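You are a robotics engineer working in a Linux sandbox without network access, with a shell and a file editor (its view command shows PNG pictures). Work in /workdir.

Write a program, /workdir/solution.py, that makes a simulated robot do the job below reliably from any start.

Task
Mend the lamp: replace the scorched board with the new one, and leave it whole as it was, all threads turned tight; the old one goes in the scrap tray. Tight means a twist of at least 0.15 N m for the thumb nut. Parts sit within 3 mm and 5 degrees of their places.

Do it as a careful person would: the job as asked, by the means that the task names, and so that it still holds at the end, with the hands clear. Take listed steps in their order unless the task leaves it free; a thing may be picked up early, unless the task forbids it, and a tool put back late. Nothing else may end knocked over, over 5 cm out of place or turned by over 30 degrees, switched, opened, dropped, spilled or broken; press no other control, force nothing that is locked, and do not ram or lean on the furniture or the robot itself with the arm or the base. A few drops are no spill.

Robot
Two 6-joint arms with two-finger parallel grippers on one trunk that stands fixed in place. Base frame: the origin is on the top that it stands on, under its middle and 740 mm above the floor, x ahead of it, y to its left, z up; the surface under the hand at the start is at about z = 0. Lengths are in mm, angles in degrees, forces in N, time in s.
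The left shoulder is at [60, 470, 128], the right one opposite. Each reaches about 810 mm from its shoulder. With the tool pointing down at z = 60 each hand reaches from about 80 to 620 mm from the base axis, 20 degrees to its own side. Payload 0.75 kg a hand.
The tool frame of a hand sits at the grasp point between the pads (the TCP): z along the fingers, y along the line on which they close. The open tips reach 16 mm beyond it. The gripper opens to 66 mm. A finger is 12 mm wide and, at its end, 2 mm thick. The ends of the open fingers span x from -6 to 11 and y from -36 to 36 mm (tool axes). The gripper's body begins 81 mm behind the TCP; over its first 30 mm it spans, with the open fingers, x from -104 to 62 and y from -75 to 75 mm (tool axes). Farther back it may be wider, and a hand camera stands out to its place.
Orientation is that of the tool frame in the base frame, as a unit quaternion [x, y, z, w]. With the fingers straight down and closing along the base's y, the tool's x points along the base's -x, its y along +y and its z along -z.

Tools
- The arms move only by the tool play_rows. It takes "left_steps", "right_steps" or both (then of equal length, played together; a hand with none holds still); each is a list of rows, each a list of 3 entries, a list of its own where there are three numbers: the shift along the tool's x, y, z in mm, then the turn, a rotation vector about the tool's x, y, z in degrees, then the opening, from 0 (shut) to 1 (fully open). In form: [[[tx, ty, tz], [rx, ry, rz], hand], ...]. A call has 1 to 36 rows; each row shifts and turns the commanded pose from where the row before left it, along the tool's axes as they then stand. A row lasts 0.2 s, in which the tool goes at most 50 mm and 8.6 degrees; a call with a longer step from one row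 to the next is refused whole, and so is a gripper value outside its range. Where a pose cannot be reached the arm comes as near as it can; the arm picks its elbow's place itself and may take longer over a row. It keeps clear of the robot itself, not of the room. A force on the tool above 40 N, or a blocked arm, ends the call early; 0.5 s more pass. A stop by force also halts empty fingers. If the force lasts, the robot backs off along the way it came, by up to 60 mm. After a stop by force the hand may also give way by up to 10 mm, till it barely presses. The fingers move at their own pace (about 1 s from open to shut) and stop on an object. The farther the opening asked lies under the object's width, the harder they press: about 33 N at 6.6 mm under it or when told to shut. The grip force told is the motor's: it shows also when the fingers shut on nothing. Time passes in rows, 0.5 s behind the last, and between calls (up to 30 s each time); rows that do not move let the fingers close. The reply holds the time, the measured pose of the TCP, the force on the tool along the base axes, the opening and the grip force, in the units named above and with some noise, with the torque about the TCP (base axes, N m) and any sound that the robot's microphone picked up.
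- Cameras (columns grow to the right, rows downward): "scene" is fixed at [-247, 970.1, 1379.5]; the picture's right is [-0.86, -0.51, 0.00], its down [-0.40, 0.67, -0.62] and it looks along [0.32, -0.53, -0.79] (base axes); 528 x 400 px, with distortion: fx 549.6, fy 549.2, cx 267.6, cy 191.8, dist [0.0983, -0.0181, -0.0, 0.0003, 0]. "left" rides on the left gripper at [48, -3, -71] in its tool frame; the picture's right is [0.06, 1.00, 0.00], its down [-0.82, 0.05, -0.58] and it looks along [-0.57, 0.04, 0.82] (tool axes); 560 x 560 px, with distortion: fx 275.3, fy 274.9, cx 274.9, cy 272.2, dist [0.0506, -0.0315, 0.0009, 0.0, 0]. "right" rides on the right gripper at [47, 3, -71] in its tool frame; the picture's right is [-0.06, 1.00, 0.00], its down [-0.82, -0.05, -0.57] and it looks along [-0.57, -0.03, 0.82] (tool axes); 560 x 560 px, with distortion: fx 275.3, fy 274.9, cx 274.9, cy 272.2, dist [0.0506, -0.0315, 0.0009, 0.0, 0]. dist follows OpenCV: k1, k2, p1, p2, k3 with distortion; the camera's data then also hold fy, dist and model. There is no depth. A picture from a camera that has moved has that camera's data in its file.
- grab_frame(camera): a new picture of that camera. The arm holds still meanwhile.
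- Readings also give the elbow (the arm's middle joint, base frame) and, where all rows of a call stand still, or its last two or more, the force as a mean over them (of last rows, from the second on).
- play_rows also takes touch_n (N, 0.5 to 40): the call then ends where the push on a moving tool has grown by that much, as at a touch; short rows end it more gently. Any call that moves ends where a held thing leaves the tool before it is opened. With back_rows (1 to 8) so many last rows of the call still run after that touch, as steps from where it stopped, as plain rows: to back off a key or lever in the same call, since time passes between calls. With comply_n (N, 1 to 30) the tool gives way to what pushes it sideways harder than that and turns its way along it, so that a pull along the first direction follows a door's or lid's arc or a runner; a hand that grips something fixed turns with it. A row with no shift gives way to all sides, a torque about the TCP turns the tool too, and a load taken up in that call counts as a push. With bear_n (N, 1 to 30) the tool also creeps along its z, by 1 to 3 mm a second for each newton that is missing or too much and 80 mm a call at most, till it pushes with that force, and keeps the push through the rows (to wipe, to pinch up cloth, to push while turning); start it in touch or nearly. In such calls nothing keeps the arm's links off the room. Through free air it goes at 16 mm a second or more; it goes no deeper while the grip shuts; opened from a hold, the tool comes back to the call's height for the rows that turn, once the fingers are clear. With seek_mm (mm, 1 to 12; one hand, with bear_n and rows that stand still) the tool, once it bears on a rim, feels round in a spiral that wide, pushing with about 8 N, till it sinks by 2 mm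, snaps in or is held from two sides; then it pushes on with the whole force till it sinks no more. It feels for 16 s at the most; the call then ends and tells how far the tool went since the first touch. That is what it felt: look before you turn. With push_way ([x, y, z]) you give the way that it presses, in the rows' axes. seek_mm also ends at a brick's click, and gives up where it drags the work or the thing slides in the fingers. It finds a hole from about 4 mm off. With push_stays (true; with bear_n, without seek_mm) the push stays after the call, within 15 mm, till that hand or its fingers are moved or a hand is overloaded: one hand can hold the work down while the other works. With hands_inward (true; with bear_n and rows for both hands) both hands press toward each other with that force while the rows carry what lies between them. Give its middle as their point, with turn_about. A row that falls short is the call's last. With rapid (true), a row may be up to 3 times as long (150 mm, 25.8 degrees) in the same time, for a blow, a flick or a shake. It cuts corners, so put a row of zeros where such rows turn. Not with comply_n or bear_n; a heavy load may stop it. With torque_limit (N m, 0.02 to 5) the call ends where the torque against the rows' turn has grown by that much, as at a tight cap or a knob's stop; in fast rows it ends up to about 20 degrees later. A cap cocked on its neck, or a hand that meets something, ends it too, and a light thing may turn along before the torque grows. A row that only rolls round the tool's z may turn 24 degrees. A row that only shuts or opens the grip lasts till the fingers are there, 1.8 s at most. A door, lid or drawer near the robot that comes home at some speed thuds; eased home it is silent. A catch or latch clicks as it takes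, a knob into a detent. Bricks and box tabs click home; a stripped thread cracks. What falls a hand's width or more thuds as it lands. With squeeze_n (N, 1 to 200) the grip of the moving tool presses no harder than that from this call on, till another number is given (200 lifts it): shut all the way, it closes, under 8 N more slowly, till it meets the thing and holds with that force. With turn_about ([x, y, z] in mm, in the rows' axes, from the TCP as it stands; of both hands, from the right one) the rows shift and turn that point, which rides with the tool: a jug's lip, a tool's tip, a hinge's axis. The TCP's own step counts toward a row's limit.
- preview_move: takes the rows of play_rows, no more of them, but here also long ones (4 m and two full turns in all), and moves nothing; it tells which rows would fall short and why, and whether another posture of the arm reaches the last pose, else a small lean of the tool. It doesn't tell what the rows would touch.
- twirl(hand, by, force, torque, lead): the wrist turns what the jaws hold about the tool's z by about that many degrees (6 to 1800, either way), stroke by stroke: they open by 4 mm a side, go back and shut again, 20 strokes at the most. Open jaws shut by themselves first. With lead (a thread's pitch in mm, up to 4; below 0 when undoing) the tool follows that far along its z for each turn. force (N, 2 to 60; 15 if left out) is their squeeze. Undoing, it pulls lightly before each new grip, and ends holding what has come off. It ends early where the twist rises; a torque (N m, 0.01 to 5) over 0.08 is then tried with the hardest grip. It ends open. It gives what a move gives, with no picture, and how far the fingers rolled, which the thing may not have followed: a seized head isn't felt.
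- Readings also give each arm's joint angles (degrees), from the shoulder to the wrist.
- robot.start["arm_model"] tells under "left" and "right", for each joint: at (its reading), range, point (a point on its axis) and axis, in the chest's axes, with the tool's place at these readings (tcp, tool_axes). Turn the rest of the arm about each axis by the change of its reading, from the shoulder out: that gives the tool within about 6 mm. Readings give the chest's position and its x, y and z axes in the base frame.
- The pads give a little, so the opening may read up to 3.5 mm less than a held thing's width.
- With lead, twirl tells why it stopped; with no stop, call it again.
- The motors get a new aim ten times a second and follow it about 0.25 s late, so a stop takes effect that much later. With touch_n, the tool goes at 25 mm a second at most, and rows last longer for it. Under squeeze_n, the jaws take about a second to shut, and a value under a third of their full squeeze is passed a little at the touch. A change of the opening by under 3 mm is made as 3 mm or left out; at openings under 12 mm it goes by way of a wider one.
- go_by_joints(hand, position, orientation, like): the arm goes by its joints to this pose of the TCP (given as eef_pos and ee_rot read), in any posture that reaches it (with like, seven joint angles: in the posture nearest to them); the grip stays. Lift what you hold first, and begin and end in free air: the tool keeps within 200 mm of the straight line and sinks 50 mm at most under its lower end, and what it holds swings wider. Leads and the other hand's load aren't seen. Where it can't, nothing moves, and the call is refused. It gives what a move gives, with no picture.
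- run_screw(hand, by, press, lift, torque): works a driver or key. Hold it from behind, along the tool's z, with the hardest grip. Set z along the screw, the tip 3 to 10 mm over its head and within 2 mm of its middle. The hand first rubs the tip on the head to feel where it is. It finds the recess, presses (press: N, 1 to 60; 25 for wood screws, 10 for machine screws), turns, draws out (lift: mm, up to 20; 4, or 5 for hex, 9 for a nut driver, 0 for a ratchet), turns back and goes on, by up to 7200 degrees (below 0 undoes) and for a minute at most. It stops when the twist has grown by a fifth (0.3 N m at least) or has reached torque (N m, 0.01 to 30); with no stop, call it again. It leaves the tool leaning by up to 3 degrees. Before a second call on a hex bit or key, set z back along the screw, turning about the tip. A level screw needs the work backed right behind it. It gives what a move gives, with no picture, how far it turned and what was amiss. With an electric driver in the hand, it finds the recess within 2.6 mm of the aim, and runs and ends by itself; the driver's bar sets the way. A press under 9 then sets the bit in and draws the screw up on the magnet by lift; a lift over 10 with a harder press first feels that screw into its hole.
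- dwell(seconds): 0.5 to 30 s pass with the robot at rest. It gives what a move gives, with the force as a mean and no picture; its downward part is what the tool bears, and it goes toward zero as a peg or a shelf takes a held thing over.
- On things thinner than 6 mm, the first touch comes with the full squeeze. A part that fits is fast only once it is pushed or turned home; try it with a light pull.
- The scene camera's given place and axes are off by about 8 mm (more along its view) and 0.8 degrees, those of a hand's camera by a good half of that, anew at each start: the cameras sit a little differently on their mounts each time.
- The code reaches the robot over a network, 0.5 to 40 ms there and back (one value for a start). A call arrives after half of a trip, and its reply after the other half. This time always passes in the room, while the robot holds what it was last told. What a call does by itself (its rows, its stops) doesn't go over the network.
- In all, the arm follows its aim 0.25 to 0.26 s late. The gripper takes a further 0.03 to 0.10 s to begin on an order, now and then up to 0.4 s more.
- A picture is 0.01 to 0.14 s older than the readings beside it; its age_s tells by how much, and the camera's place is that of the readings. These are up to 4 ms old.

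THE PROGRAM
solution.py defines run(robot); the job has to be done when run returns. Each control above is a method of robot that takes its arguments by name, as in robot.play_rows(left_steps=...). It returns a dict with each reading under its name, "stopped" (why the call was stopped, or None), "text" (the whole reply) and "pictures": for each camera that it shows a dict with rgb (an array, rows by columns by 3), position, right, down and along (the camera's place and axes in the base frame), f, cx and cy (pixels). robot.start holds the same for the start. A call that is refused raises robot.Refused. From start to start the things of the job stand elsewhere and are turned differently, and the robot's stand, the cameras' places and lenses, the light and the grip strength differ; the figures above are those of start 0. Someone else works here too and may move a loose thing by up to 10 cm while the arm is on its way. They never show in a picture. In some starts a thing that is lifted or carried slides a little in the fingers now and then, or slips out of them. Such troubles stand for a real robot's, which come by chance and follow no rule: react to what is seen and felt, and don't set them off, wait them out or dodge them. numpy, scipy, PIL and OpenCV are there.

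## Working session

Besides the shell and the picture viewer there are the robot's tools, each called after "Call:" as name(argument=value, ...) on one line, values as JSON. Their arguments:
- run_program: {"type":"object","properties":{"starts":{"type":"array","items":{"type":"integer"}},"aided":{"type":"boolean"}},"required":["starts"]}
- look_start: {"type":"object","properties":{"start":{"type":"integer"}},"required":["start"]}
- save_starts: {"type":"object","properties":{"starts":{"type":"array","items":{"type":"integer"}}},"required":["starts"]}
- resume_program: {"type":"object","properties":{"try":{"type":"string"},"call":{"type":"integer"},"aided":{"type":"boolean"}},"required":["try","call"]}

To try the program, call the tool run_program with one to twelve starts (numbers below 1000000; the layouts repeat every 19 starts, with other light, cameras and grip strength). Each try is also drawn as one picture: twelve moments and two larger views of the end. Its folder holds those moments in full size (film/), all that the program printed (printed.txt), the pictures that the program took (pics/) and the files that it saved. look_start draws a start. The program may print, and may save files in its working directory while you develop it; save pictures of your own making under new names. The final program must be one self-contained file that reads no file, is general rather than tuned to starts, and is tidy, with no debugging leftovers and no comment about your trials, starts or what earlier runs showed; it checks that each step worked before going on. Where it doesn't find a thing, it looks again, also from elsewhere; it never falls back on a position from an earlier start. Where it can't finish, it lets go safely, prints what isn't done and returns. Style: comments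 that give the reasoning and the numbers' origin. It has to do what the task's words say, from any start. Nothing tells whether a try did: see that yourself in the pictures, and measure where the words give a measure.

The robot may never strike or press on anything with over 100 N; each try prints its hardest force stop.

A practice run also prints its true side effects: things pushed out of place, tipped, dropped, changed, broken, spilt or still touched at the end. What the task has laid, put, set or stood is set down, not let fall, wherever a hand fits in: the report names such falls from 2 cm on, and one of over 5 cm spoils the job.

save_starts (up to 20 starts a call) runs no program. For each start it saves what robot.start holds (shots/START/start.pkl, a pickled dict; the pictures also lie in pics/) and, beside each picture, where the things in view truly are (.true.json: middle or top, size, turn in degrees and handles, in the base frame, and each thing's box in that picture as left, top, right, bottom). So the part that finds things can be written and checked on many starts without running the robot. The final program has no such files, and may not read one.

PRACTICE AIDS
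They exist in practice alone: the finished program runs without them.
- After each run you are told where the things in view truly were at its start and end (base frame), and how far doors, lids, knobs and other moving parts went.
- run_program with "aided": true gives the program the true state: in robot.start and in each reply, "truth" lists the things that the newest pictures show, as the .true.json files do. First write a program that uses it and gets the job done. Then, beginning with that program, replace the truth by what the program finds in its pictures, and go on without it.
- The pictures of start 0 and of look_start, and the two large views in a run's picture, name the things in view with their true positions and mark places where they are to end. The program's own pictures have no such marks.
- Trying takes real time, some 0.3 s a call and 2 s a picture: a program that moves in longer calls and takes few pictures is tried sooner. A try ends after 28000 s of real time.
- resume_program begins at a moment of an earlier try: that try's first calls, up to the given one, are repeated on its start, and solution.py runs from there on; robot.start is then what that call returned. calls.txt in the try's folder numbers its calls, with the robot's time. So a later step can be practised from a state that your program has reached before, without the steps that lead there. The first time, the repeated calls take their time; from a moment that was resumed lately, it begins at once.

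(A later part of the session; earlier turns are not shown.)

Call:
run_program(starts=[0], aided=true)

```text
start 0: the program ran to its end; ended at 700 s after 529 calls; force stops 0; side effects: none; picture: runs/018_start0/film.png
truly, at the start (base frame, mm): lamp case middle [359.0, 108.0, 33.0], turned -120.0 degrees; new board middle [205.0, 326.0, 6.0], turned 113.0 degrees; lamp reflector middle [359.0, 108.0, 41.0], turned -120.0 degrees; lamp lens middle [359.0, 108.0, 57.0], turned -120.0 degrees; thumb nut middle [411.0, 197.0, 63.0], turned -120.0 degrees; thumb nut middle [306.0, 19.0, 63.0], turned -120.0 degrees; scrap tray top [315.0, -210.0, 4.0], turned -109.0 degrees; scrap tray middle [315.0, -210.0, 14.0], turned -109.0 degrees; leaflet middle [613.0, 164.0, 133.0], turned -91.0 degrees
truly, at the end (base frame, mm): lamp case middle [357.0, 108.0, 33.0], turned -120.0 degrees; new board middle [205.0, 326.0, 6.0], turned 113.0 degrees; lamp reflector middle [202.0, 92.0, 9.0], turned -121.0 degrees; lamp lens middle [321.0, 542.0, 8.0], turned 45.0 degrees; thumb nut middle [341.0, 422.0, 8.0], turned -14.0 degrees; scorched board middle [183.0, -57.0, 6.0], turned -151.0 degrees; scrap tray top [315.0, -210.0, 4.0], turned -109.0 degrees; scrap tray middle [315.0, -210.0, 14.0], turned -109.0 degrees
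```

```bash
cd /workdir && ls && wc -l src/*.py && cat runs/018_start0/log.txt | tail -150
```

```text
build.py
dev.py
fit.py
fits.pkl
full.py
kin.py
lib.py
mont.py
old
pics
runs
shots
solution.py
src
start0
t1.py
t2.py
t3.py
t4.py
t5.py
t6.py
t7.py
t8.py
t9.py
v
x1.py
x2.py
x3.py
x4.py
x5.py
x5lib.py
x6.py
x7.py
   95 src/a_base.py
  225 src/b_vision.py
  128 src/c_parts.py
  274 src/d_arm.py
   72 src/e_table.py
  507 src/f_job.py
 1301 total
lower first nut 6 [6.78 6.67] [-0.67 -0.46 -0.73  0.13  0.36 -0.18]
    fit 83 c124 first nut  0.88 29 [-0.12  0.03 -0.11  0.04  0.18  0.  ] 0.01s
lower first nut -1.5 [-0.44 -0.52] [-0.31 -0.32  0.48  0.02  0.24 -0.19]
    fit 84 c127 first nut  0.96 44 [-0.37 -0.46 -0.07 -0.   -0.    0.  ] 0.01s
STEP 2 take off the second nut call 127 t 185
CHECKPOINT 2 call 127 t 184.7
    fit 85 c132 second nut  0.96 44 [ 0.32 -1.01  0.18  0.   -0.   -0.  ] 0.01s
    fit 86 c134 second nut  0.96 44 [ 0.23  0.09  0.05  0.   -0.    0.  ] 0.01s
    fit 87 c137 second nut  0.96 44 [-0.13 -0.05  0.01  0.   -0.   -0.  ] 0.01s
regrip 55.3 19.8 [-0.71  1.09 -0.76]
    fit 88 c143 second nut  0.87 40 [ 0.72  0.02  0.01 -0.    0.    0.  ] 0.01s
regrip 55.3 20.5 [ 0.07 -0.1   0.76]
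    fit 89 c151 second nut  0.81 38 [ 0.85  0.02  0.68 -0.    0.   -0.  ] 0.01s
regrip 55.9 20.5 [-0.12  0.01  0.14]
    fit 90 c157 second nut  0.83 39 [ 0.39  0.2   1.11 -0.   -0.   -0.  ] 0.01s
regrip 57.1 20.5 [-0.49  0.42  0.04]
    fit 91 c162 second nut  0.84 41 [ 0.15  0.04  0.71 -0.   -0.   -0.  ] 0.01s
regrip 57.8 20.1 [-0.66  0.47 -0.37]
    fit 92 c167 second nut  0.83 39 [ 0.05 -0.06  0.65 -0.   -0.   -0.  ] 0.01s
regrip 58.4 19.5 [-0.59  0.6  -0.42]
    fit 93 c173 second nut  0.82 39 [-0.06 -0.1   1.04 -0.    0.   -0.  ] 0.01s
regrip 59.5 19.1 [-0.03  0.08 -0.56]
    fit 94 c178 second nut  0.81 38 [ 0.12  0.23  0.97 -0.    0.   -0.  ] 0.01s
regrip 60.4 19.1 [-0.41  0.11  0.11]
    fit 95 c183 second nut  0.77 37 [-0.1  -0.07  0.68 -0.    0.   -0.  ] 0.01s
regrip 61.1 19.5 [-0.27 -0.14  0.6 ]
    fit 96 c188 second nut  0.77 37 [-0.17  0.07 -0.02 -0.    0.    0.  ] 0.01s
regrip 61.1 19.1 [ 0.12 -0.19 -0.16]
    fit 97 c195 second nut  0.96 44 [-0.33 -0.02  0.01  0.    0.    0.  ] 0.01s
    fit 98 c197 second nut  0.96 44 [ 0.13  0.16  0.06  0.    0.   -0.  ] 0.01s
    fit 99 c200 lamp case alone 0.0 6 [ 0.42 -0.    0.03  0.02 -0.05 -0.07] 0.01s
    fit 100 c200 lamp case alone 0.0 0 [0. 0. 0. 0. 0. 0.] 0.00s
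    fit 101 c202 second nut  0.91 30 [ 0.12 -0.33  0.49  0.07 -0.04 -0.  ] 0.01s
    fit 102 c206 second nut  0.86 28 [ 0.16 -0.02  0.05  0.01 -0.42  0.  ] 0.01s
    fit 103 c208 second nut  0.91 30 [-0.08 -0.01 -0.04 -0.05  0.18  0.  ] 0.01s
lower second nut 6 [6.3  6.26] [-0.09  0.36 -0.28 -0.01  0.13  0.11]
    fit 104 c210 second nut  0.91 30 [-0.21  0.01 -0.19 -0.06  0.27  0.  ] 0.01s
lower second nut -1.5 [-0.38 -0.52] [-1.06  0.26  0.45 -0.09  0.46  0.09]
    fit 105 c213 second nut  0.96 44 [-0.88  0.31 -0.08 -0.   -0.    0.  ] 0.01s
STEP 3 take off the lens call 213 t 308
CHECKPOINT 3 call 213 t 307.8
    fit 106 c218 lens  0.96 192 [-0.28 -2.22 -0.13 -0.    0.05 -0.31] 0.03s
    fit 107 c220 lens  0.93 174 [ 0.04 -0.26  0.17  0.01  0.08  0.02] 0.02s
    fit 108 c227 lamp case alone 0.0 0 [0. 0. 0. 0. 0. 0.] 0.00s
    fit 109 c227 lamp case alone 0.0 0 [0. 0. 0. 0. 0. 0.] 0.00s
    fit 110 c229 lens  0.95 161 [ 0.23 -0.23  0.61  0.49  0.09  0.09] 0.02s
    fit 111 c233 lens  0.93 161 [ 0.02 -0.04  0.    0.02 -0.01 -0.06] 0.02s
    fit 112 c235 lens  0.93 161 [ 0.   -0.    0.    0.01 -0.01 -0.01] 0.02s
lower lens 6 [5.6  5.62] [-0.39 -0.6   0.39 -0.15 -0.14  0.03]
    fit 113 c237 lens  0.93 161 [ 0.   -0.    0.01 -0.02 -0.12  0.  ] 0.03s
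lower lens -1.5 [-0.63  0.42] [-0.7  -0.17  0.1  -0.28  0.18 -0.11]
    fit 114 c240 lens  0.96 193 [ 1.11 -0.49 -0.03 -0.   -0.07  0.16] 0.04s
STEP 4 take off the reflector call 240 t 341
CHECKPOINT 4 call 240 t 341.0
    fit 115 c246 reflector  0.92 156 [ 0.49 -1.98 -0.02  0.    0.01 -0.2 ] 0.01s
    fit 116 c248 reflector  0.91 138 [ 0.46 -0.04  0.1   0.01 -0.02 -0.05] 0.01s
    fit 117 c255 lamp case alone 0.0 17 [ 0.03 -0.93 -0.11  0.04  0.13 -0.08] 0.01s
    fit 118 c255 lamp case alone 0.0 24 [ 0.   -0.02  0.    0.   -0.18 -0.25] 0.01s
    fit 119 c257 reflector  0.96 136 [-0.13  0.62  0.11  0.2  -0.09  0.01] 0.01s
    fit 120 c262 reflector  0.94 138 [-0.09 -0.07 -5.02 -0.35  0.33 -0.02] 0.01s
    fit 121 c264 reflector  0.95 139 [ 0.05 -0.01 -0.01 -0.04  0.01 -0.  ] 0.01s
lower reflector 6 [6.96 6.01] [ 0.84 -0.07 -0.49 -0.41 -0.11  0.35]
    fit 122 c266 reflector  0.96 140 [-0.   -0.    0.02  0.03 -0.24 -0.01] 0.01s
lower reflector -1.5 [-0.45  0.28] [0.15 0.66 0.09 0.29 0.04 0.07]
    fit 123 c269 reflector  0.97 157 [ 0.39  0.27 -0.04  0.   -0.01 -0.04] 0.02s
STEP 5 lay the scorched board in the scrap tray call 269 t 375
CHECKPOINT 5 call 269 t 374.7
    fit 124 c276 scorched board  0.93 217 [ 0.41 -1.84  0.22 -0.    0.01 -0.23] 0.02s
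    fit 125 c278 scorched board  0.9 195 [-0.   -0.32  0.51  0.01  0.01 -0.06] 0.02s
    fit 126 c281 lamp case alone 0.75 53 [ 0.27 -1.55 -0.43  0.08 -0.42 -0.43] 0.01s
    fit 127 c281 lamp case alone 0.06 4 [ 0.07  0.76 -0.04 -0.05  0.19  0.29] 0.01s
    fit 128 c283 scorched board  0.97 190 [ 0.01 -0.01  0.66  0.18  0.11  0.03] 0.01s
    fit 129 c288 scorched board  0.36 106 [ 0.09 -0.03 -3.2   0.08 -0.17 -0.05] 0.01s
    fit 130 c288 scorched board  0.91 189 [-0.08 -0.03 -3.74  0.01  0.68 -0.04] 0.03s
    fit 131 c290 scorched board  0.86 184 [ 0.   -0.02  0.01 -0.05 -0.02  0.02] 0.02s
lower scorched board 6 [3.67 3.52] [ 0.5  -0.36  2.41 -0.11  0.03  0.2 ]
    fit 132 c292 scorched board  0.83 180 [ 0.01  0.02  0.03  0.07 -0.06  0.02] 0.01s
lower scorched board -1.5 [1.02 1.17] [ 0.61  0.2  -1.09  0.3   0.08  0.19]
    fit 133 c295 scorched board  0.95 217 [ 0.21 -0.05  0.31  0.    0.   -0.13] 0.02s
    spot 136 c314 scrap tray 0.95 51 [ 287.26 -198.9     1.84] -111.3 3.3 0.30s
    spot 139 c314 scrap tray 0.0 28 [ 277.54 -230.17   -0.59] -109.9 0.1 0.23s
    spot 142 c314 scrap tray 0.97 85 [ 293.14 -201.7     1.06] -111.0 3.8 0.31s
    spot 145 c314 scrap tray 0.0 21 [ 324.12 -186.5    -0.38] -111.5 0.5 0.23s
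    spot 148 c316 scrap tray 0.98 118 [ 295.74 -207.6    -1.44] -112.4 4.2 0.19s
    spot 151 c318 scrap tray 0.98 105 [ 297.94 -205.84    0.45] -112.9 4.6 0.15s
    spot 154 c320 scrap tray 0.95 81 [ 298.04 -210.07   -1.87] -113.0 4.6 0.15s
    spot 157 c322 scrap tray 0.97 88 [ 304.42 -207.49   -0.63] -113.3 4.6 0.15s
    spot 160 c324 scrap tray 0.98 97 [ 298.36 -209.35   -0.25] -113.1 4.3 0.15s
cal right 5 [-0.    0.14 -0.01 -4.3  -1.38 -1.75  0.03 -0.02 -0.06 -0.14  0.09 -0.07 -1.01 29.09  2.66] 8.7
    fit 161 c329 scorched board  0.09 28 [ 1.06  1.13 -0.03 -0.   -0.   -1.15] 0.02s
    spot 164 c332 scorched board 0.99 250 [196.43 -63.53   0.2 ] -151.9 0.0 0.21s
    fit 165 c336 scorched board  0.37 152 [ 0.17 -0.1   0.19  0.   -0.01  0.26] 0.02s
    spot 168 c339 scorched board 0.99 250 [196.75 -63.8    0.19] -151.8 0.0 0.21s
    fit 169 c343 scorched board  0.37 154 [ 0.5  -0.43  0.18 -0.   -0.01  0.06] 0.02s
    spot 172 c346 scorched board 0.99 250 [196.66 -63.67   0.21] -151.8 0.0 0.21s
    fit 173 c350 scorched board  0.35 144 [ 0.56 -0.41  0.18 -0.   -0.01  0.14] 0.03s
    spot 176 c353 scorched board 0.99 250 [196.61 -63.49   0.19] -151.9 0.0 0.23s
Could not lay the scorched board in the scrap tray: the scorched board is not where it should be.
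STEP 5 lay the scorched board in the scrap tray call 357 t 490
    fit 177 c363 scorched board  0.39 157 [ 0.48 -0.26  0.22 -0.   -0.01  0.21] 0.02s
    spot 180 c366 scorched board 0.99 250 [196.51 -63.85   0.15] -151.8 0.0 0.21s
    fit 181 c370 scorched board  0.4 155 [ 0.25 -0.25  0.24 -0.   -0.01  0.1 ] 0.03s
    spot 184 c373 scorched board 0.99 250 [196.06 -63.76   0.17] -151.8 0.0 0.22s
    fit 185 c377 scorched board  0.38 149 [-0.23 -0.06  0.2   0.   -0.01  0.05] 0.02s
    spot 188 c380 scorched board 0.99 250 [196.61 -63.73   0.18] -151.8 0.0 0.22s
    fit 189 c384 scorched board  0.38 155 [ 0.5  -0.43  0.25  0.   -0.    0.15] 0.02s
    spot 192 c387 scorched board 0.99 250 [196.54 -63.73   0.19] -151.8 0.0 0.21s
Could not lay the scorched board in the scrap tray: the scorched board is not where it should be.
STEP 5 lay the scorched board in the scrap tray call 391 t 532
    fit 193 c397 scorched board  0.36 149 [ 0.27 -0.22  0.18 -0.   -0.01  0.17] 0.02s
    spot 196 c400 scorched board 0.99 250 [196.37 -63.73   0.17] -151.9 0.0 0.19s
    fit 197 c404 scorched board  0.39 155 [ 0.13 -0.31  0.22 -0.   -0.01  0.13] 0.02s
    spot 200 c407 scorched board 0.99 250 [196.57 -64.     0.18] -151.8 0.0 0.21s
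    fit 201 c411 scorched board  0.37 152 [ 0.19 -0.71  0.21 -0.   -0.01  0.15] 0.02s
    spot 204 c414 scorched board 0.99 250 [196.64 -63.99   0.18] -151.8 0.0 0.21s
    fit 205 c418 scorched board  0.39 154 [ 0.18 -0.52  0.21 -0.   -0.01  0.15] 0.02s
    spot 208 c421 scorched board 0.99 250 [196.4  -63.62   0.2 ] -151.8 0.0 0.20s
Could not lay the scorched board in the scrap tray: the scorched board is not where it should be.
STEP 5 lay the scorched board in the scrap tray call 425 t 573
    fit 209 c431 scorched board  0.37 149 [ 0.2  -0.17  0.18 -0.   -0.01  0.12] 0.02s
    spot 212 c434 scorched board 0.99 250 [196.63 -63.41   0.19] -151.9 0.0 0.18s
    fit 213 c438 scorched board  0.4 156 [ 0.52 -0.12  0.23 -0.   -0.01  0.13] 0.03s
    spot 216 c441 scorched board 0.99 250 [196.83 -63.66   0.19] -151.8 0.0 0.21s
    fit 217 c445 scorched board  0.38 157 [ 0.71 -0.47  0.23  0.   -0.01  0.11] 0.03s
    spot 220 c448 scorched board 0.99 250 [196.73 -63.78   0.19] -151.9 0.0 0.19s
    fit 221 c452 scorched board  0.38 149 [ 0.28 -0.4   0.19  0.   -0.01  0.29] 0.02s
    spot 224 c455 scorched board 0.99 250 [196.43 -63.6    0.19] -151.9 0.0 0.22s
Could not lay the scorched board in the scrap tray: the scorched board is not where it should be.
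STEP 5 lay the scorched board in the scrap tray call 459 t 614
    fit 225 c465 scorched board  0.41 157 [ 0.12  0.02  0.22 -0.   -0.01  0.11] 0.02s
    spot 228 c468 scorched board 0.99 250 [196.35 -63.84   0.17] -151.8 0.0 0.20s
    fit 229 c472 scorched board  0.37 152 [-0.08 -0.29  0.2  -0.   -0.01  0.05] 0.02s
    spot 232 c475 scorched board 0.99 250 [196.37 -63.8    0.18] -151.9 0.0 0.19s
    fit 233 c479 scorched board  0.36 148 [ 0.11 -0.05  0.19 -0.   -0.01  0.13] 0.02s
    spot 236 c482 scorched board 0.99 250 [196.82 -63.67   0.21] -151.8 0.0 0.22s
    fit 237 c486 scorched board  0.41 158 [ 0.48 -0.53  0.24 -0.   -0.01  0.14] 0.03s
    spot 240 c489 scorched board 0.99 250 [196.6  -63.73   0.2 ] -151.8 0.0 0.21s
Could not lay the scorched board in the scrap tray: the scorched board is not where it should be.
STEP 5 lay the scorched board in the scrap tray call 493 t 655
    fit 241 c499 scorched board  0.37 151 [ 0.35 -0.47  0.19 -0.   -0.01  0.14] 0.02s
    spot 244 c502 scorched board 0.99 250 [196.44 -63.61   0.15] -151.7 0.0 0.20s
    fit 245 c506 scorched board  0.38 150 [ 0.04 -0.07  0.2  -0.   -0.01  0.05] 0.02s
    spot 248 c509 scorched board 0.99 250 [196.37 -63.61   0.19] -151.9 0.0 0.22s
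    fit 249 c513 scorched board  0.4 154 [ 0.19 -0.02  0.2  -0.   -0.01  0.18] 0.02s
    spot 252 c516 scorched board 0.99 250 [196.1  -64.05   0.16] -151.8 0.0 0.22s
    fit 253 c520 scorched board  0.36 151 [-0.33 -0.45  0.18 -0.   -0.01  0.14] 0.02s
    spot 256 c523 scorched board 0.99 250 [196.68 -63.82   0.17] -151.8 0.0 0.20s
Could not lay the scorched board in the scrap tray: the scorched board is not where it should be.
Not done: lay the scorched board in the scrap tray; fit the new board; put back the reflector; put back the lens; turn the first nut tight; turn the second nut tight; slide the lamp back to its place; look the lamp over.
END call 529 t 700.0
```

```bash
cd /workdir && cat build.py full.py dev.py
```

```text
import sys,glob
s=''.join(open(f).read() for f in sorted(glob.glob('/workdir/src/*.py')))
open('/workdir/lib.py','w').write(s+open('/workdir/dev.py').read())
if len(sys.argv)>1: s+=open('/workdir/dev.py').read()+'\n'+''.join(open(a).read() for a in sys.argv[1:])
else: s=''.join(l for l in s.splitlines(True) if '#DBG' not in l)
open('/workdir/solution.py','w').write(s)
compile(s,'solution.py','exec')

# ---- practice wrapper: logs fits, saves overlays of poor ones, checkpoints before each step
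_fit_pose = fit_pose; _last = [None]
def fit_pose(sights, *a, **k):
    f = _fit_pose(sights, *a, **k); _last[0] = sights[0]; return f
_fit = Job.fit; _quiet = [False]
def fit(self, picture, part, guess, sigma, *a, **k):
    t = time.process_time(); f = _fit(self, picture, part, guess, sigma, *a, **k); _n[0] += 1
    if _quiet[0]: return f
    print('    fit', _n[0], 'c%d' % self.left.robot.n, part.name, 'alone' if k.get('alone') or len(a) > 1 else '', round(f.share, 2), f.count, untwist(inv(guess) @ f.pose) * D, '%.2fs' % (time.process_time() - t))
    if f.share < 0.75 and not (k.get('alone') or len(a) > 1) and hasattr(picture, 'rgb'):
        cv2.imwrite('o%03d.jpg' % _n[0], overlay(picture, inv(picture.pose) @ f.pose, _last[0][2]))
    return f
Job.fit = fit
_spot = Job.spot
def spot(self, picture, part, around, *a):
    _quiet[0] = True; t = time.process_time(); f = _spot(self, picture, part, around, *a); _quiet[0] = False
    if f.count: print('    spot', _n[0], 'c%d' % self.left.robot.n, part.name, round(f.share, 2), f.count, f.pose[:3, 3], round(yaw_of(f.pose), 1), round(tilt_of(f.pose), 1), '%.2fs' % (time.process_time() - t))
    return f
Job.spot = spot
_steps = Job.steps
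def steps(self):
    def wrapped(i, name, step):
        def g():
            r = self.left.robot
            print('STEP', i, name, 'call', r.n, 't', round(r.t))
            if not os.path.exists('ck_%d.pkl' % i): checkpoint(r, str(i), self)
            step()
            if i == 0: cv2.imwrite('map.png', np.dstack([self.table.bare * 255, np.clip(self.table.headroom, 0, 255), (self.table.headroom == 0) * 255]).astype(np.uint8)[::-1]); print([(p.name, untwist(p.pose)[[0, 1, 5]] * [1, 1, 57.3]) for p in self.lying()])
        return name, g
    return [wrapped(i, *s) for i, s in enumerate(_steps(self))][FIRST:LAST]
Job.steps = steps
FIRST, LAST, FROM = 0, 99, None
_run = run
def run(robot):
    global Job
    robot = Spy(robot)
    if FROM:
        job = restore(robot, '/workdir/runs/%s/ck_%d.pkl' % (FROM, FIRST))
        for arm in (job.left, job.right): arm.robot = robot
        Job.__new__ = lambda cls, *a: job; Job.__init__ = lambda s, r: None
    try: _run(robot)
    except Exception:
        import traceback; print(traceback.format_exc()); raise
    print('END call', robot.n, 't', robot.t)


# ======================= practice harness (never in the final program)
import pickle, os, time
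np.set_printoptions(precision=2, suppress=True, linewidth=200)
_print = print
def print(*a):
    with open('log.txt', 'a') as f: _print(*a, file=f)
if __name__ == 'lib': print = _print
D = np.array([1, 1, 1, 57.3, 57.3, 57.3])
_n = [0]
def overlay(picture, seen, edges, k=2):
    im = cv2.resize(picture.rgb[:, :, ::-1], None, fx=k, fy=k, interpolation=cv2.INTER_CUBIC)
    pts, px, nrm, w = measure_edges(picture, seen, edges(inv(seen)[:3, 3]), 2)
    if len(pts):
        u = picture.pixel(apply(seen, pts[:, :3])); g = (abs(((px - u) * nrm).sum(1)) < 1) & (w > .25)
        for a, b in zip(u, g):
            cv2.circle(im, tuple(int(v) for v in np.round(((a + .5) * k - .5) * 8)), 9, (0, 255, 0) if b else (255, 0, 255), -1, cv2.LINE_AA, 3)
    return im
class Spy:
    def __init__(s, robot):
        s._r = robot; s.start = robot.start; s.Refused = robot.Refused; s.n = 0; s.truth = robot.start.get('truth'); s.t = 0
    def __getattr__(s, name):
        f = getattr(s._r, name)
        def g(**kw):
            r = f(**kw); s.n += 1; s.t = r.get('time', s.t)
            if r.get('truth'): s.truth = r['truth']
            if r.get('stopped') or name not in ('play_rows', 'grab_frame', 'dwell', 'go_by_joints'):
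                print('  [call %d %s t=%.0f]' % (s.n, name, s.t), {k: v for k, v in kw.items() if 'steps' not in k}, ' / '.join(l for l in r['text'].split('\n') if not l.startswith(('left_', 'right_', 'chest', 'time', 'left joints', 'right joints'))))
            for l in r['text'].split('\n'):
                if 'sound' in l or 'heard' in l: print('  [call %d]' % s.n, l)
            return r
        return g
def truth(robot, *names):
    for t in robot.truth or []:
        if 'centre' in t and any(n in t['name'] for n in names): print('   truth', t['name'], t['centre'], t['yaw'], t['tilt'], t['size'] if 'scorch' in t['name'] else '')
def checkpoint(robot, name, state):
    class P(pickle.Pickler):
        def persistent_id(s, o):
            if o is robot: return 'robot'
            if isinstance(o, type) or type(o).__name__ == 'function':
                if globals().get(getattr(o, '__name__', '')) is o and getattr(o, '__module__', None) == Arm.__module__: return 'g:' + o.__name__
            return None
    with open('ck_%s.pkl' % name, 'wb') as f: P(f).dump((robot.n, state))
    print('CHECKPOINT', name, 'call', robot.n, 't', robot.t)
def restore(robot, path):
    class U(pickle.Unpickler):
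        def persistent_load(s, i): return robot if i == 'robot' else globals()[i[2:]]
    robot.n, state = U(open(path, 'rb')).load()
    return state

if __name__ != 'lib':
    _look = Arm.look
    def look(self):
        p = _look(self)
        with open('looks.pkl', 'ab') as f: pickle.dump((self.robot.n, self.side, p.pose, p.hand, p.width, p.joints, self.robot.truth), f)
        return p
    Arm.look = look
def looks(run):
    import json, glob
    out = []
    with open(run + '/looks.pkl', 'rb') as f:
        while True:
            try: out.append(pickle.load(f))
            except EOFError: break
    files = sorted(glob.glob(run + '/pics/*.png'), key=lambda n: int(os.path.basename(n).split('_')[0]))
    files = [n for n in files if not n.endswith('scene.png')][-len(out):]
    res = []
    for n, (k, side, pose, hand, width, joints, tr) in zip(files, out):
        d = json.load(open(n[:-3] + 'json')); d['rgb'] = cv2.imread(n)[:, :, ::-1].copy()
        p = Picture(d); p.pose, p.hand, p.width, p.joints, p.truth, p.n, p.file = pose, hand, width, joints, tr, k, n
        p.hidden = finger_mask(p, inv(hand) @ pose, width); res.append(p)
    return res
```

```bash
cd /workdir && cat src/a_base.py src/b_vision.py
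```

```text
import itertools

import cv2
import numpy as np
from scipy.optimize import least_squares
from scipy.spatial.transform import Rotation


class Mishap(Exception):
    """A step did not work; it may be tried again."""


# ---------------------------------------------------------------- geometry

def turn(vector):
    return cv2.Rodrigues(np.array(vector, float))[0]


def rotvec(matrix):
    return Rotation.from_matrix(matrix).as_rotvec()


def frame(rotation=np.eye(3), origin=(0, 0, 0)):
    pose = np.eye(4)
    pose[:3, :3] = rotation
    pose[:3, 3] = origin
    return pose


def shift(x=0.0, y=0.0, z=0.0):
    return frame(origin=(x, y, z))


def spin(axis, degrees):
    return frame(turn(np.eye(3)["xyz".index(axis)] * np.radians(degrees)))


def flat(x, y, yaw, z=0.0):
    """The pose of something that lies level."""
    return shift(x, y, z) @ spin("z", yaw)


def inv(pose):
    return frame(pose[:3, :3].T, -pose[:3, :3].T @ pose[:3, 3])


def apply(pose, points):
    return np.asarray(points, float) @ pose[:3, :3].T + pose[:3, 3]


def twist(six):
    return frame(turn(six[3:]), six[:3])


def untwist(pose):
    return np.r_[pose[:3, 3], rotvec(pose[:3, :3])]


def unit(v):
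    return v / np.maximum(np.linalg.norm(v, axis=-1, keepdims=True), 1e-12)


def yaw_of(pose):
    return np.degrees(np.arctan2(pose[1, 0], pose[0, 0]))


def tilt_of(pose):
    return np.degrees(np.arccos(min(1.0, abs(pose[2, 2]))))


def levelled(pose, z):
    return flat(pose[0, 3], pose[1, 3], yaw_of(pose), z)


def raised(pose, z):
    """The same pose, lifted to z if it lies lower."""
    return shift(z=max(0.0, z - pose[2, 3])) @ pose


def wrap(degrees, period=360.0):
    return (degrees + period / 2) % period - period / 2


def gap(goal, pose):
    """What is missing from pose to goal, along and about the base's axes (mm, radians)."""
    return np.r_[goal[:3, 3] - pose[:3, 3], rotvec(goal[:3, :3] @ pose[:3, :3].T)]


def apart(a, b):
    """Distance of two poses, seen from above."""
    return float(np.hypot(*(a[:2, 3] - b[:2, 3])))


# Fingers straight down; the camera then looks along the +x of the frame that this is put on.
DOWN = spin("y", 180)


# ---------------------------------------------------------------- pictures

class Picture:
    """One camera picture, its lens and (as .pose) where the camera is believed to be."""

    def __init__(self, data):
        axes = np.array([data["right"], data["down"], data["along"]], float).T
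        self.pose = frame(Rotation.from_matrix(axes).as_matrix(), data["position"])
        self.focal = np.array([data["f"], data.get("fy", data["f"])], float)
        self.centre = np.array([data["cx"], data["cy"]], float)
        self.dist = np.array(data.get("dist", np.zeros(5)), float)
        self.rgb = np.asarray(data["rgb"])
        self.smooth = cv2.GaussianBlur(self.rgb.astype(np.float32), (0, 0), 0.7)
        self.size = np.array(self.rgb.shape[1::-1])
        self.hidden = np.zeros(self.rgb.shape[:2], np.uint8)

    def pixel(self, points):
        """Project points given in the camera's frame."""
        depth = np.maximum(points[..., 2], 1e-3)
        x, y = points[..., 0] / depth, points[..., 1] / depth
        k1, k2, p1, p2, k3 = self.dist
        r2 = np.minimum(x * x + y * y, 2.2)  # beyond the picture's corner the polynomial folds back
        gain = 1 + r2 * (k1 + r2 * (k2 + r2 * k3))
        bent = [x * gain + 2 * p1 * x * y + p2 * (r2 + 2 * x * x),
                y * gain + p1 * (r2 + 2 * y * y) + 2 * p2 * x * y]
        return np.stack(bent, -1) * self.focal + self.centre

    def shows(self, points):
        """Pixels of points in the camera's frame, and whether each is in the picture and not behind a finger."""
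        pixels = self.pixel(points)
        ok = (points[..., 2] > 15) & (pixels > 3).all(-1) & (pixels < self.size - 4).all(-1)
        whole = np.clip(np.round(pixels), 0, self.size - 1).astype(int)
        return pixels, ok & (self.hidden[whole[..., 1], whole[..., 0]] == 0)

    def sample(self, pixels, image=None):
        pixels = np.clip(pixels, -9, 9999).astype(np.float32)
        return cv2.remap(self.smooth if image is None else image, pixels[..., 0], pixels[..., 1],
                         cv2.INTER_LINEAR, borderMode=cv2.BORDER_REPLICATE)


# An edge is a row of 12 numbers: point, tangent, outward direction, and the way in RGB
# in which the inside differs from the outside (zeros: any way).
RED, YELLOW, PALE = (1, -0.5, -0.5), (0.5, 0.2, -0.7), (-0.3, 0.6, 0.6)
DARK, BRIGHT, ANY = (-0.3, -0.3, -0.5), (0.5, 0.3, 0.2), (0, 0, 0)


def edge_rows(points, tangent, outward, sense):
    return np.hstack([points] + [np.broadcast_to(v, points.shape) for v in (tangent, outward, sense)])


def line(start, end, outward, sense, pitch=3.0):
    start, end = np.array(start, float), np.array(end, float)
    count = max(2, int(np.linalg.norm(end - start) / pitch))
    points = start + (end - start) * ((np.arange(count) + 0.5) / count)[:, None]
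    return edge_rows(points, unit(end - start), outward, sense)


def ring(centre, radius, sense, count=20):
    angle = (np.arange(count) + 0.5) * 2 * np.pi / count
    outward = np.c_[np.cos(angle), np.sin(angle), 0 * angle]
    return edge_rows(np.array(centre) + radius * outward, np.cross([0, 0, 1], outward), outward, sense)


def outline(box, eye, sense, rounding=0.0, pitch=3.0):
    """The silhouette of a box (centre, half sizes) with rounded edges, as seen from eye."""
    centre, core = np.array(box[0], float), np.array(box[1], float) - rounding
    rows = [np.zeros((0, 12))]
    for a in range(3):
        along, b, c = np.eye(3)[a], (a + 1) % 3, (a + 2) % 3
        for side_b, side_c in ((-1, -1), (-1, 1), (1, -1), (1, 1)):
            middle = centre + np.eye(3)[b] * side_b * core[b] + np.eye(3)[c] * side_c * core[c]
            sight = (eye - middle) * (1 - along)
            lean = min(1.0, rounding / np.linalg.norm(sight))
            for hand in (-1, 1):
                outward = hand * np.cross(along, unit(sight)) * np.sqrt(1 - lean ** 2) + unit(sight) * lean
                if outward[b] * side_b > 0 and outward[c] * side_c > 0:
                    at = middle + rounding * outward
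                    rows.append(line(at - along * core[a], at + along * core[a], outward, sense, pitch))
    return np.vstack(rows)


def crosses(eye, points, box, margin=0.0, beyond=False):
    """Whether the sight lines to points meet a box on their way (or, with beyond, anywhere)."""
    sight = points - eye
    sight = np.where(abs(sight) < 1e-9, 1e-9, sight)
    half = np.array(box[1]) + margin
    near, far = (box[0] - half - eye) / sight, (box[0] + half - eye) / sight
    enter, leave = np.minimum(near, far).max(1), np.maximum(near, far).min(1)
    return (enter < leave) & (leave > 0) & (beyond | (enter < 1))


def measure_edges(picture, pose, edges, reach):
    """Look across each visible model edge, reach pixels to either side, for the colour step that suits it.

    Returns those edges, the pixels found, the normals in the picture and a weight from 0 to 1."""
    pixels, ok = picture.shows(apply(pose, edges[:, :3]))
    edges, pixels = edges[ok], pixels[ok]
    if len(edges) == 0:
        return edges, pixels, pixels, np.zeros(0)
    tangent = unit(picture.pixel(apply(pose, edges[:, :3] + 0.1 * edges[:, 3:6])) - pixels)
    normal = tangent[:, ::-1] * [1, -1]
    outward = picture.pixel(apply(pose, edges[:, :3] + 0.1 * edges[:, 6:9])) - pixels
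    normal *= np.where((outward * normal).sum(1) < 0, -1, 1)[:, None]
    steps = np.arange(-reach - 1, reach + 1.01, 0.5)
    across = pixels[:, None] + steps[None, :, None] * normal[:, None]
    profile = sum(picture.sample(across + k * tangent[:, None]) for k in (-1.2, 0, 1.2)) / 3
    slope, steps = profile[:, :-2] - profile[:, 2:], steps[1:-1]
    sense = edges[:, 9:12]
    score = np.where(sense.any(1)[:, None], np.einsum("nmc,nc->nm", slope, sense),
                     np.linalg.norm(slope, axis=2) / np.sqrt(3))
    peak = np.zeros(score.shape, bool)
    peak[:, 1:-1] = (score[:, 1:-1] >= score[:, :-2]) & (score[:, 1:-1] > score[:, 2:])
    merit = np.sqrt(np.maximum(score, 0)) * np.exp(-0.5 * (steps / (0.8 * reach)) ** 2)
    best = np.clip(np.argmax(np.where(peak, merit, -1), 1), 1, len(steps) - 2)
    each = np.arange(len(edges))
    left, top, right = score[each, best - 1], score[each, best], score[each, best + 1]
    offset = steps[best] + 0.25 * np.clip((left - right) / np.minimum(left - 2 * top + right, -1e-6), -1, 1)
    # Grain makes steps of about 2 grey levels per pixel; from 12 on an edge counts fully.
    weight = np.where(peak[each, best], np.clip((top - 2) / 10, 0, 1), 0)
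    return edges, pixels + offset[:, None] * normal, normal, weight


GOOD = 0.6  # a fit is believed from this share on; true ones reach 0.8 to 1


class Fit:
    """A fitted pose, the share of its edges that the pictures bear out, and how firmly they pin it."""

    def __init__(self, pose, share=0.0, count=0, firmness=np.zeros((6, 6))):
        self.pose, self.share, self.count, self.firmness = pose, share, count, firmness


def fit_pose(sights, guess, sigma, reaches=(10, 6, 3, 2, 2), start=None):
    """Lay a body's model edges on those in pictures.

    sights: (picture, the camera's pose, edges as a function of the eye in the body's frame).
    sigma says how far the body may lie off the guess: mm along and degrees about its own axes."""
    prior = np.diag(1 / (np.array(sigma, float) * np.r_[1, 1, 1, [np.pi / 180] * 3]) ** 2)
    pose = guess if start is None else start
    for reach in reaches:
        found = []
        for picture, camera, edges in sights:
            seen = inv(camera) @ pose
            found.append(measure_edges(picture, seen, edges(inv(seen)[:3, 3]), reach))
        weight = np.concatenate([f[3] for f in found])
        if len(weight) < 8:
            return Fit(pose)

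        def misses(at):
            return np.concatenate([((pixels - picture.pixel(apply(inv(camera) @ at, rows[:, :3]))) * normal).sum(1)
                                   for (picture, camera, _), (rows, pixels, normal, _) in zip(sights, found)])

        miss = misses(pose)
        slopes = np.stack([(miss - misses(pose @ twist(np.eye(6)[k] * step))) / step
                           for k, step in enumerate([1e-2] * 3 + [1e-4] * 3)], 1)
        for round_ in range(4):
            scale = max(0.5, reach / (2 + round_))
            trust = weight / (1 + (miss / scale) ** 2) ** 2 / (2 * scale) ** 2
            firmness = slopes.T @ (slopes * trust[:, None])
            pull = slopes.T @ (trust * miss) + prior @ untwist(inv(pose) @ guess)
            pose = pose @ twist(np.linalg.solve(firmness + prior, pull))
            miss = misses(pose)
    # A long part still matches most of its edges when it is off lengthwise, so x and y are judged apart.
    good = (abs(miss) < 1) & (weight > 0.25)
    bearing = 1 - np.vstack([f[0] for f in found])[:, 3:5] ** 2
    return Fit(pose, float((good @ bearing / (bearing.sum(0) + 1)).min()), int(good.sum()), firmness)


def from_above(picture, pose, half, step):
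    """The picture as it lies on the xy plane of pose: colours, where they are known, and the points."""
    x, y = np.meshgrid(np.arange(-half[0], half[0] + step / 2, step), np.arange(-half[1], half[1] + step / 2, step))
    points = apply(pose, np.stack([x, y, 0 * x], -1))
    pixels, known = picture.shows(apply(inv(picture.pose), points))
    return picture.sample(pixels), known, points


def is_red(rgb):
    r, g, b = np.moveaxis(rgb, -1, 0)
    return (r - g > 0.16 * r + 6) & (g - b < 0.6 * (r - g))


def is_green(rgb):
    r, g, b = np.moveaxis(rgb, -1, 0)
    return (g - r > 0.1 * g + 3) & (g - b > 0.1 * g + 3)


def is_table(rgb):
    r, g, b = np.moveaxis(rgb, -1, 0)
    return (b - r > 0.14 * b + 2) & (g - r > 0.3 * (b - r)) & (b > 45)


def is_other(rgb):
    return ~is_table(rgb)


def is_yellow(rgb):
    r, g, b = np.moveaxis(rgb, -1, 0)
    return (g - b > 0.3 * r + 6) & (r > g)


def find_slab(picture, test, size, around, span, yaws, step=2.0):
    """Where a level oblong of one colour lies within span of the pose around (in its xy plane).

    Returns the pose and a score: 1 where all of it is seen in that colour and none of its surroundings."""
    reach = span + size[0] / 2 + 12
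    rgb, known, points = from_above(picture, around, (reach, reach), step)
    votes = np.where(known, np.where(test(rgb), 1.0, -1.0), 0.0).astype(np.float32)
    radius = int(np.hypot(size[0] + 24, size[1] + 24) / 2 / step)
    x, y = np.meshgrid(*[np.arange(-radius, radius + 1) * step] * 2)
    near = np.linalg.norm(points[..., :2] - around[:2, 3], axis=-1) <= span
    coloured, other = np.maximum(votes, 0), np.maximum(-votes, 0)
    best = (around, -1.0)
    for yaw in yaws:
        c, s = np.cos(np.radians(yaw)), np.sin(np.radians(yaw))
        out = np.maximum(abs(c * x + s * y) - size[0] / 2, abs(c * y - s * x) - size[1] / 2)
        inside, rim = (out <= 0).astype(np.float32), ((out > 0) & (out < 12)).astype(np.float32)
        score = (cv2.filter2D(coloured, -1, inside - rim, borderType=cv2.BORDER_CONSTANT)
                 - 0.5 * cv2.filter2D(other, -1, inside, borderType=cv2.BORDER_CONSTANT)) / inside.sum()
        score[~near] = -1
        at = np.unravel_index(np.argmax(score), score.shape)
        if score[at] > best[1]:
            best = (frame(around[:3, :3], points[at]) @ spin("z", yaw), float(score[at]))
    return best
```

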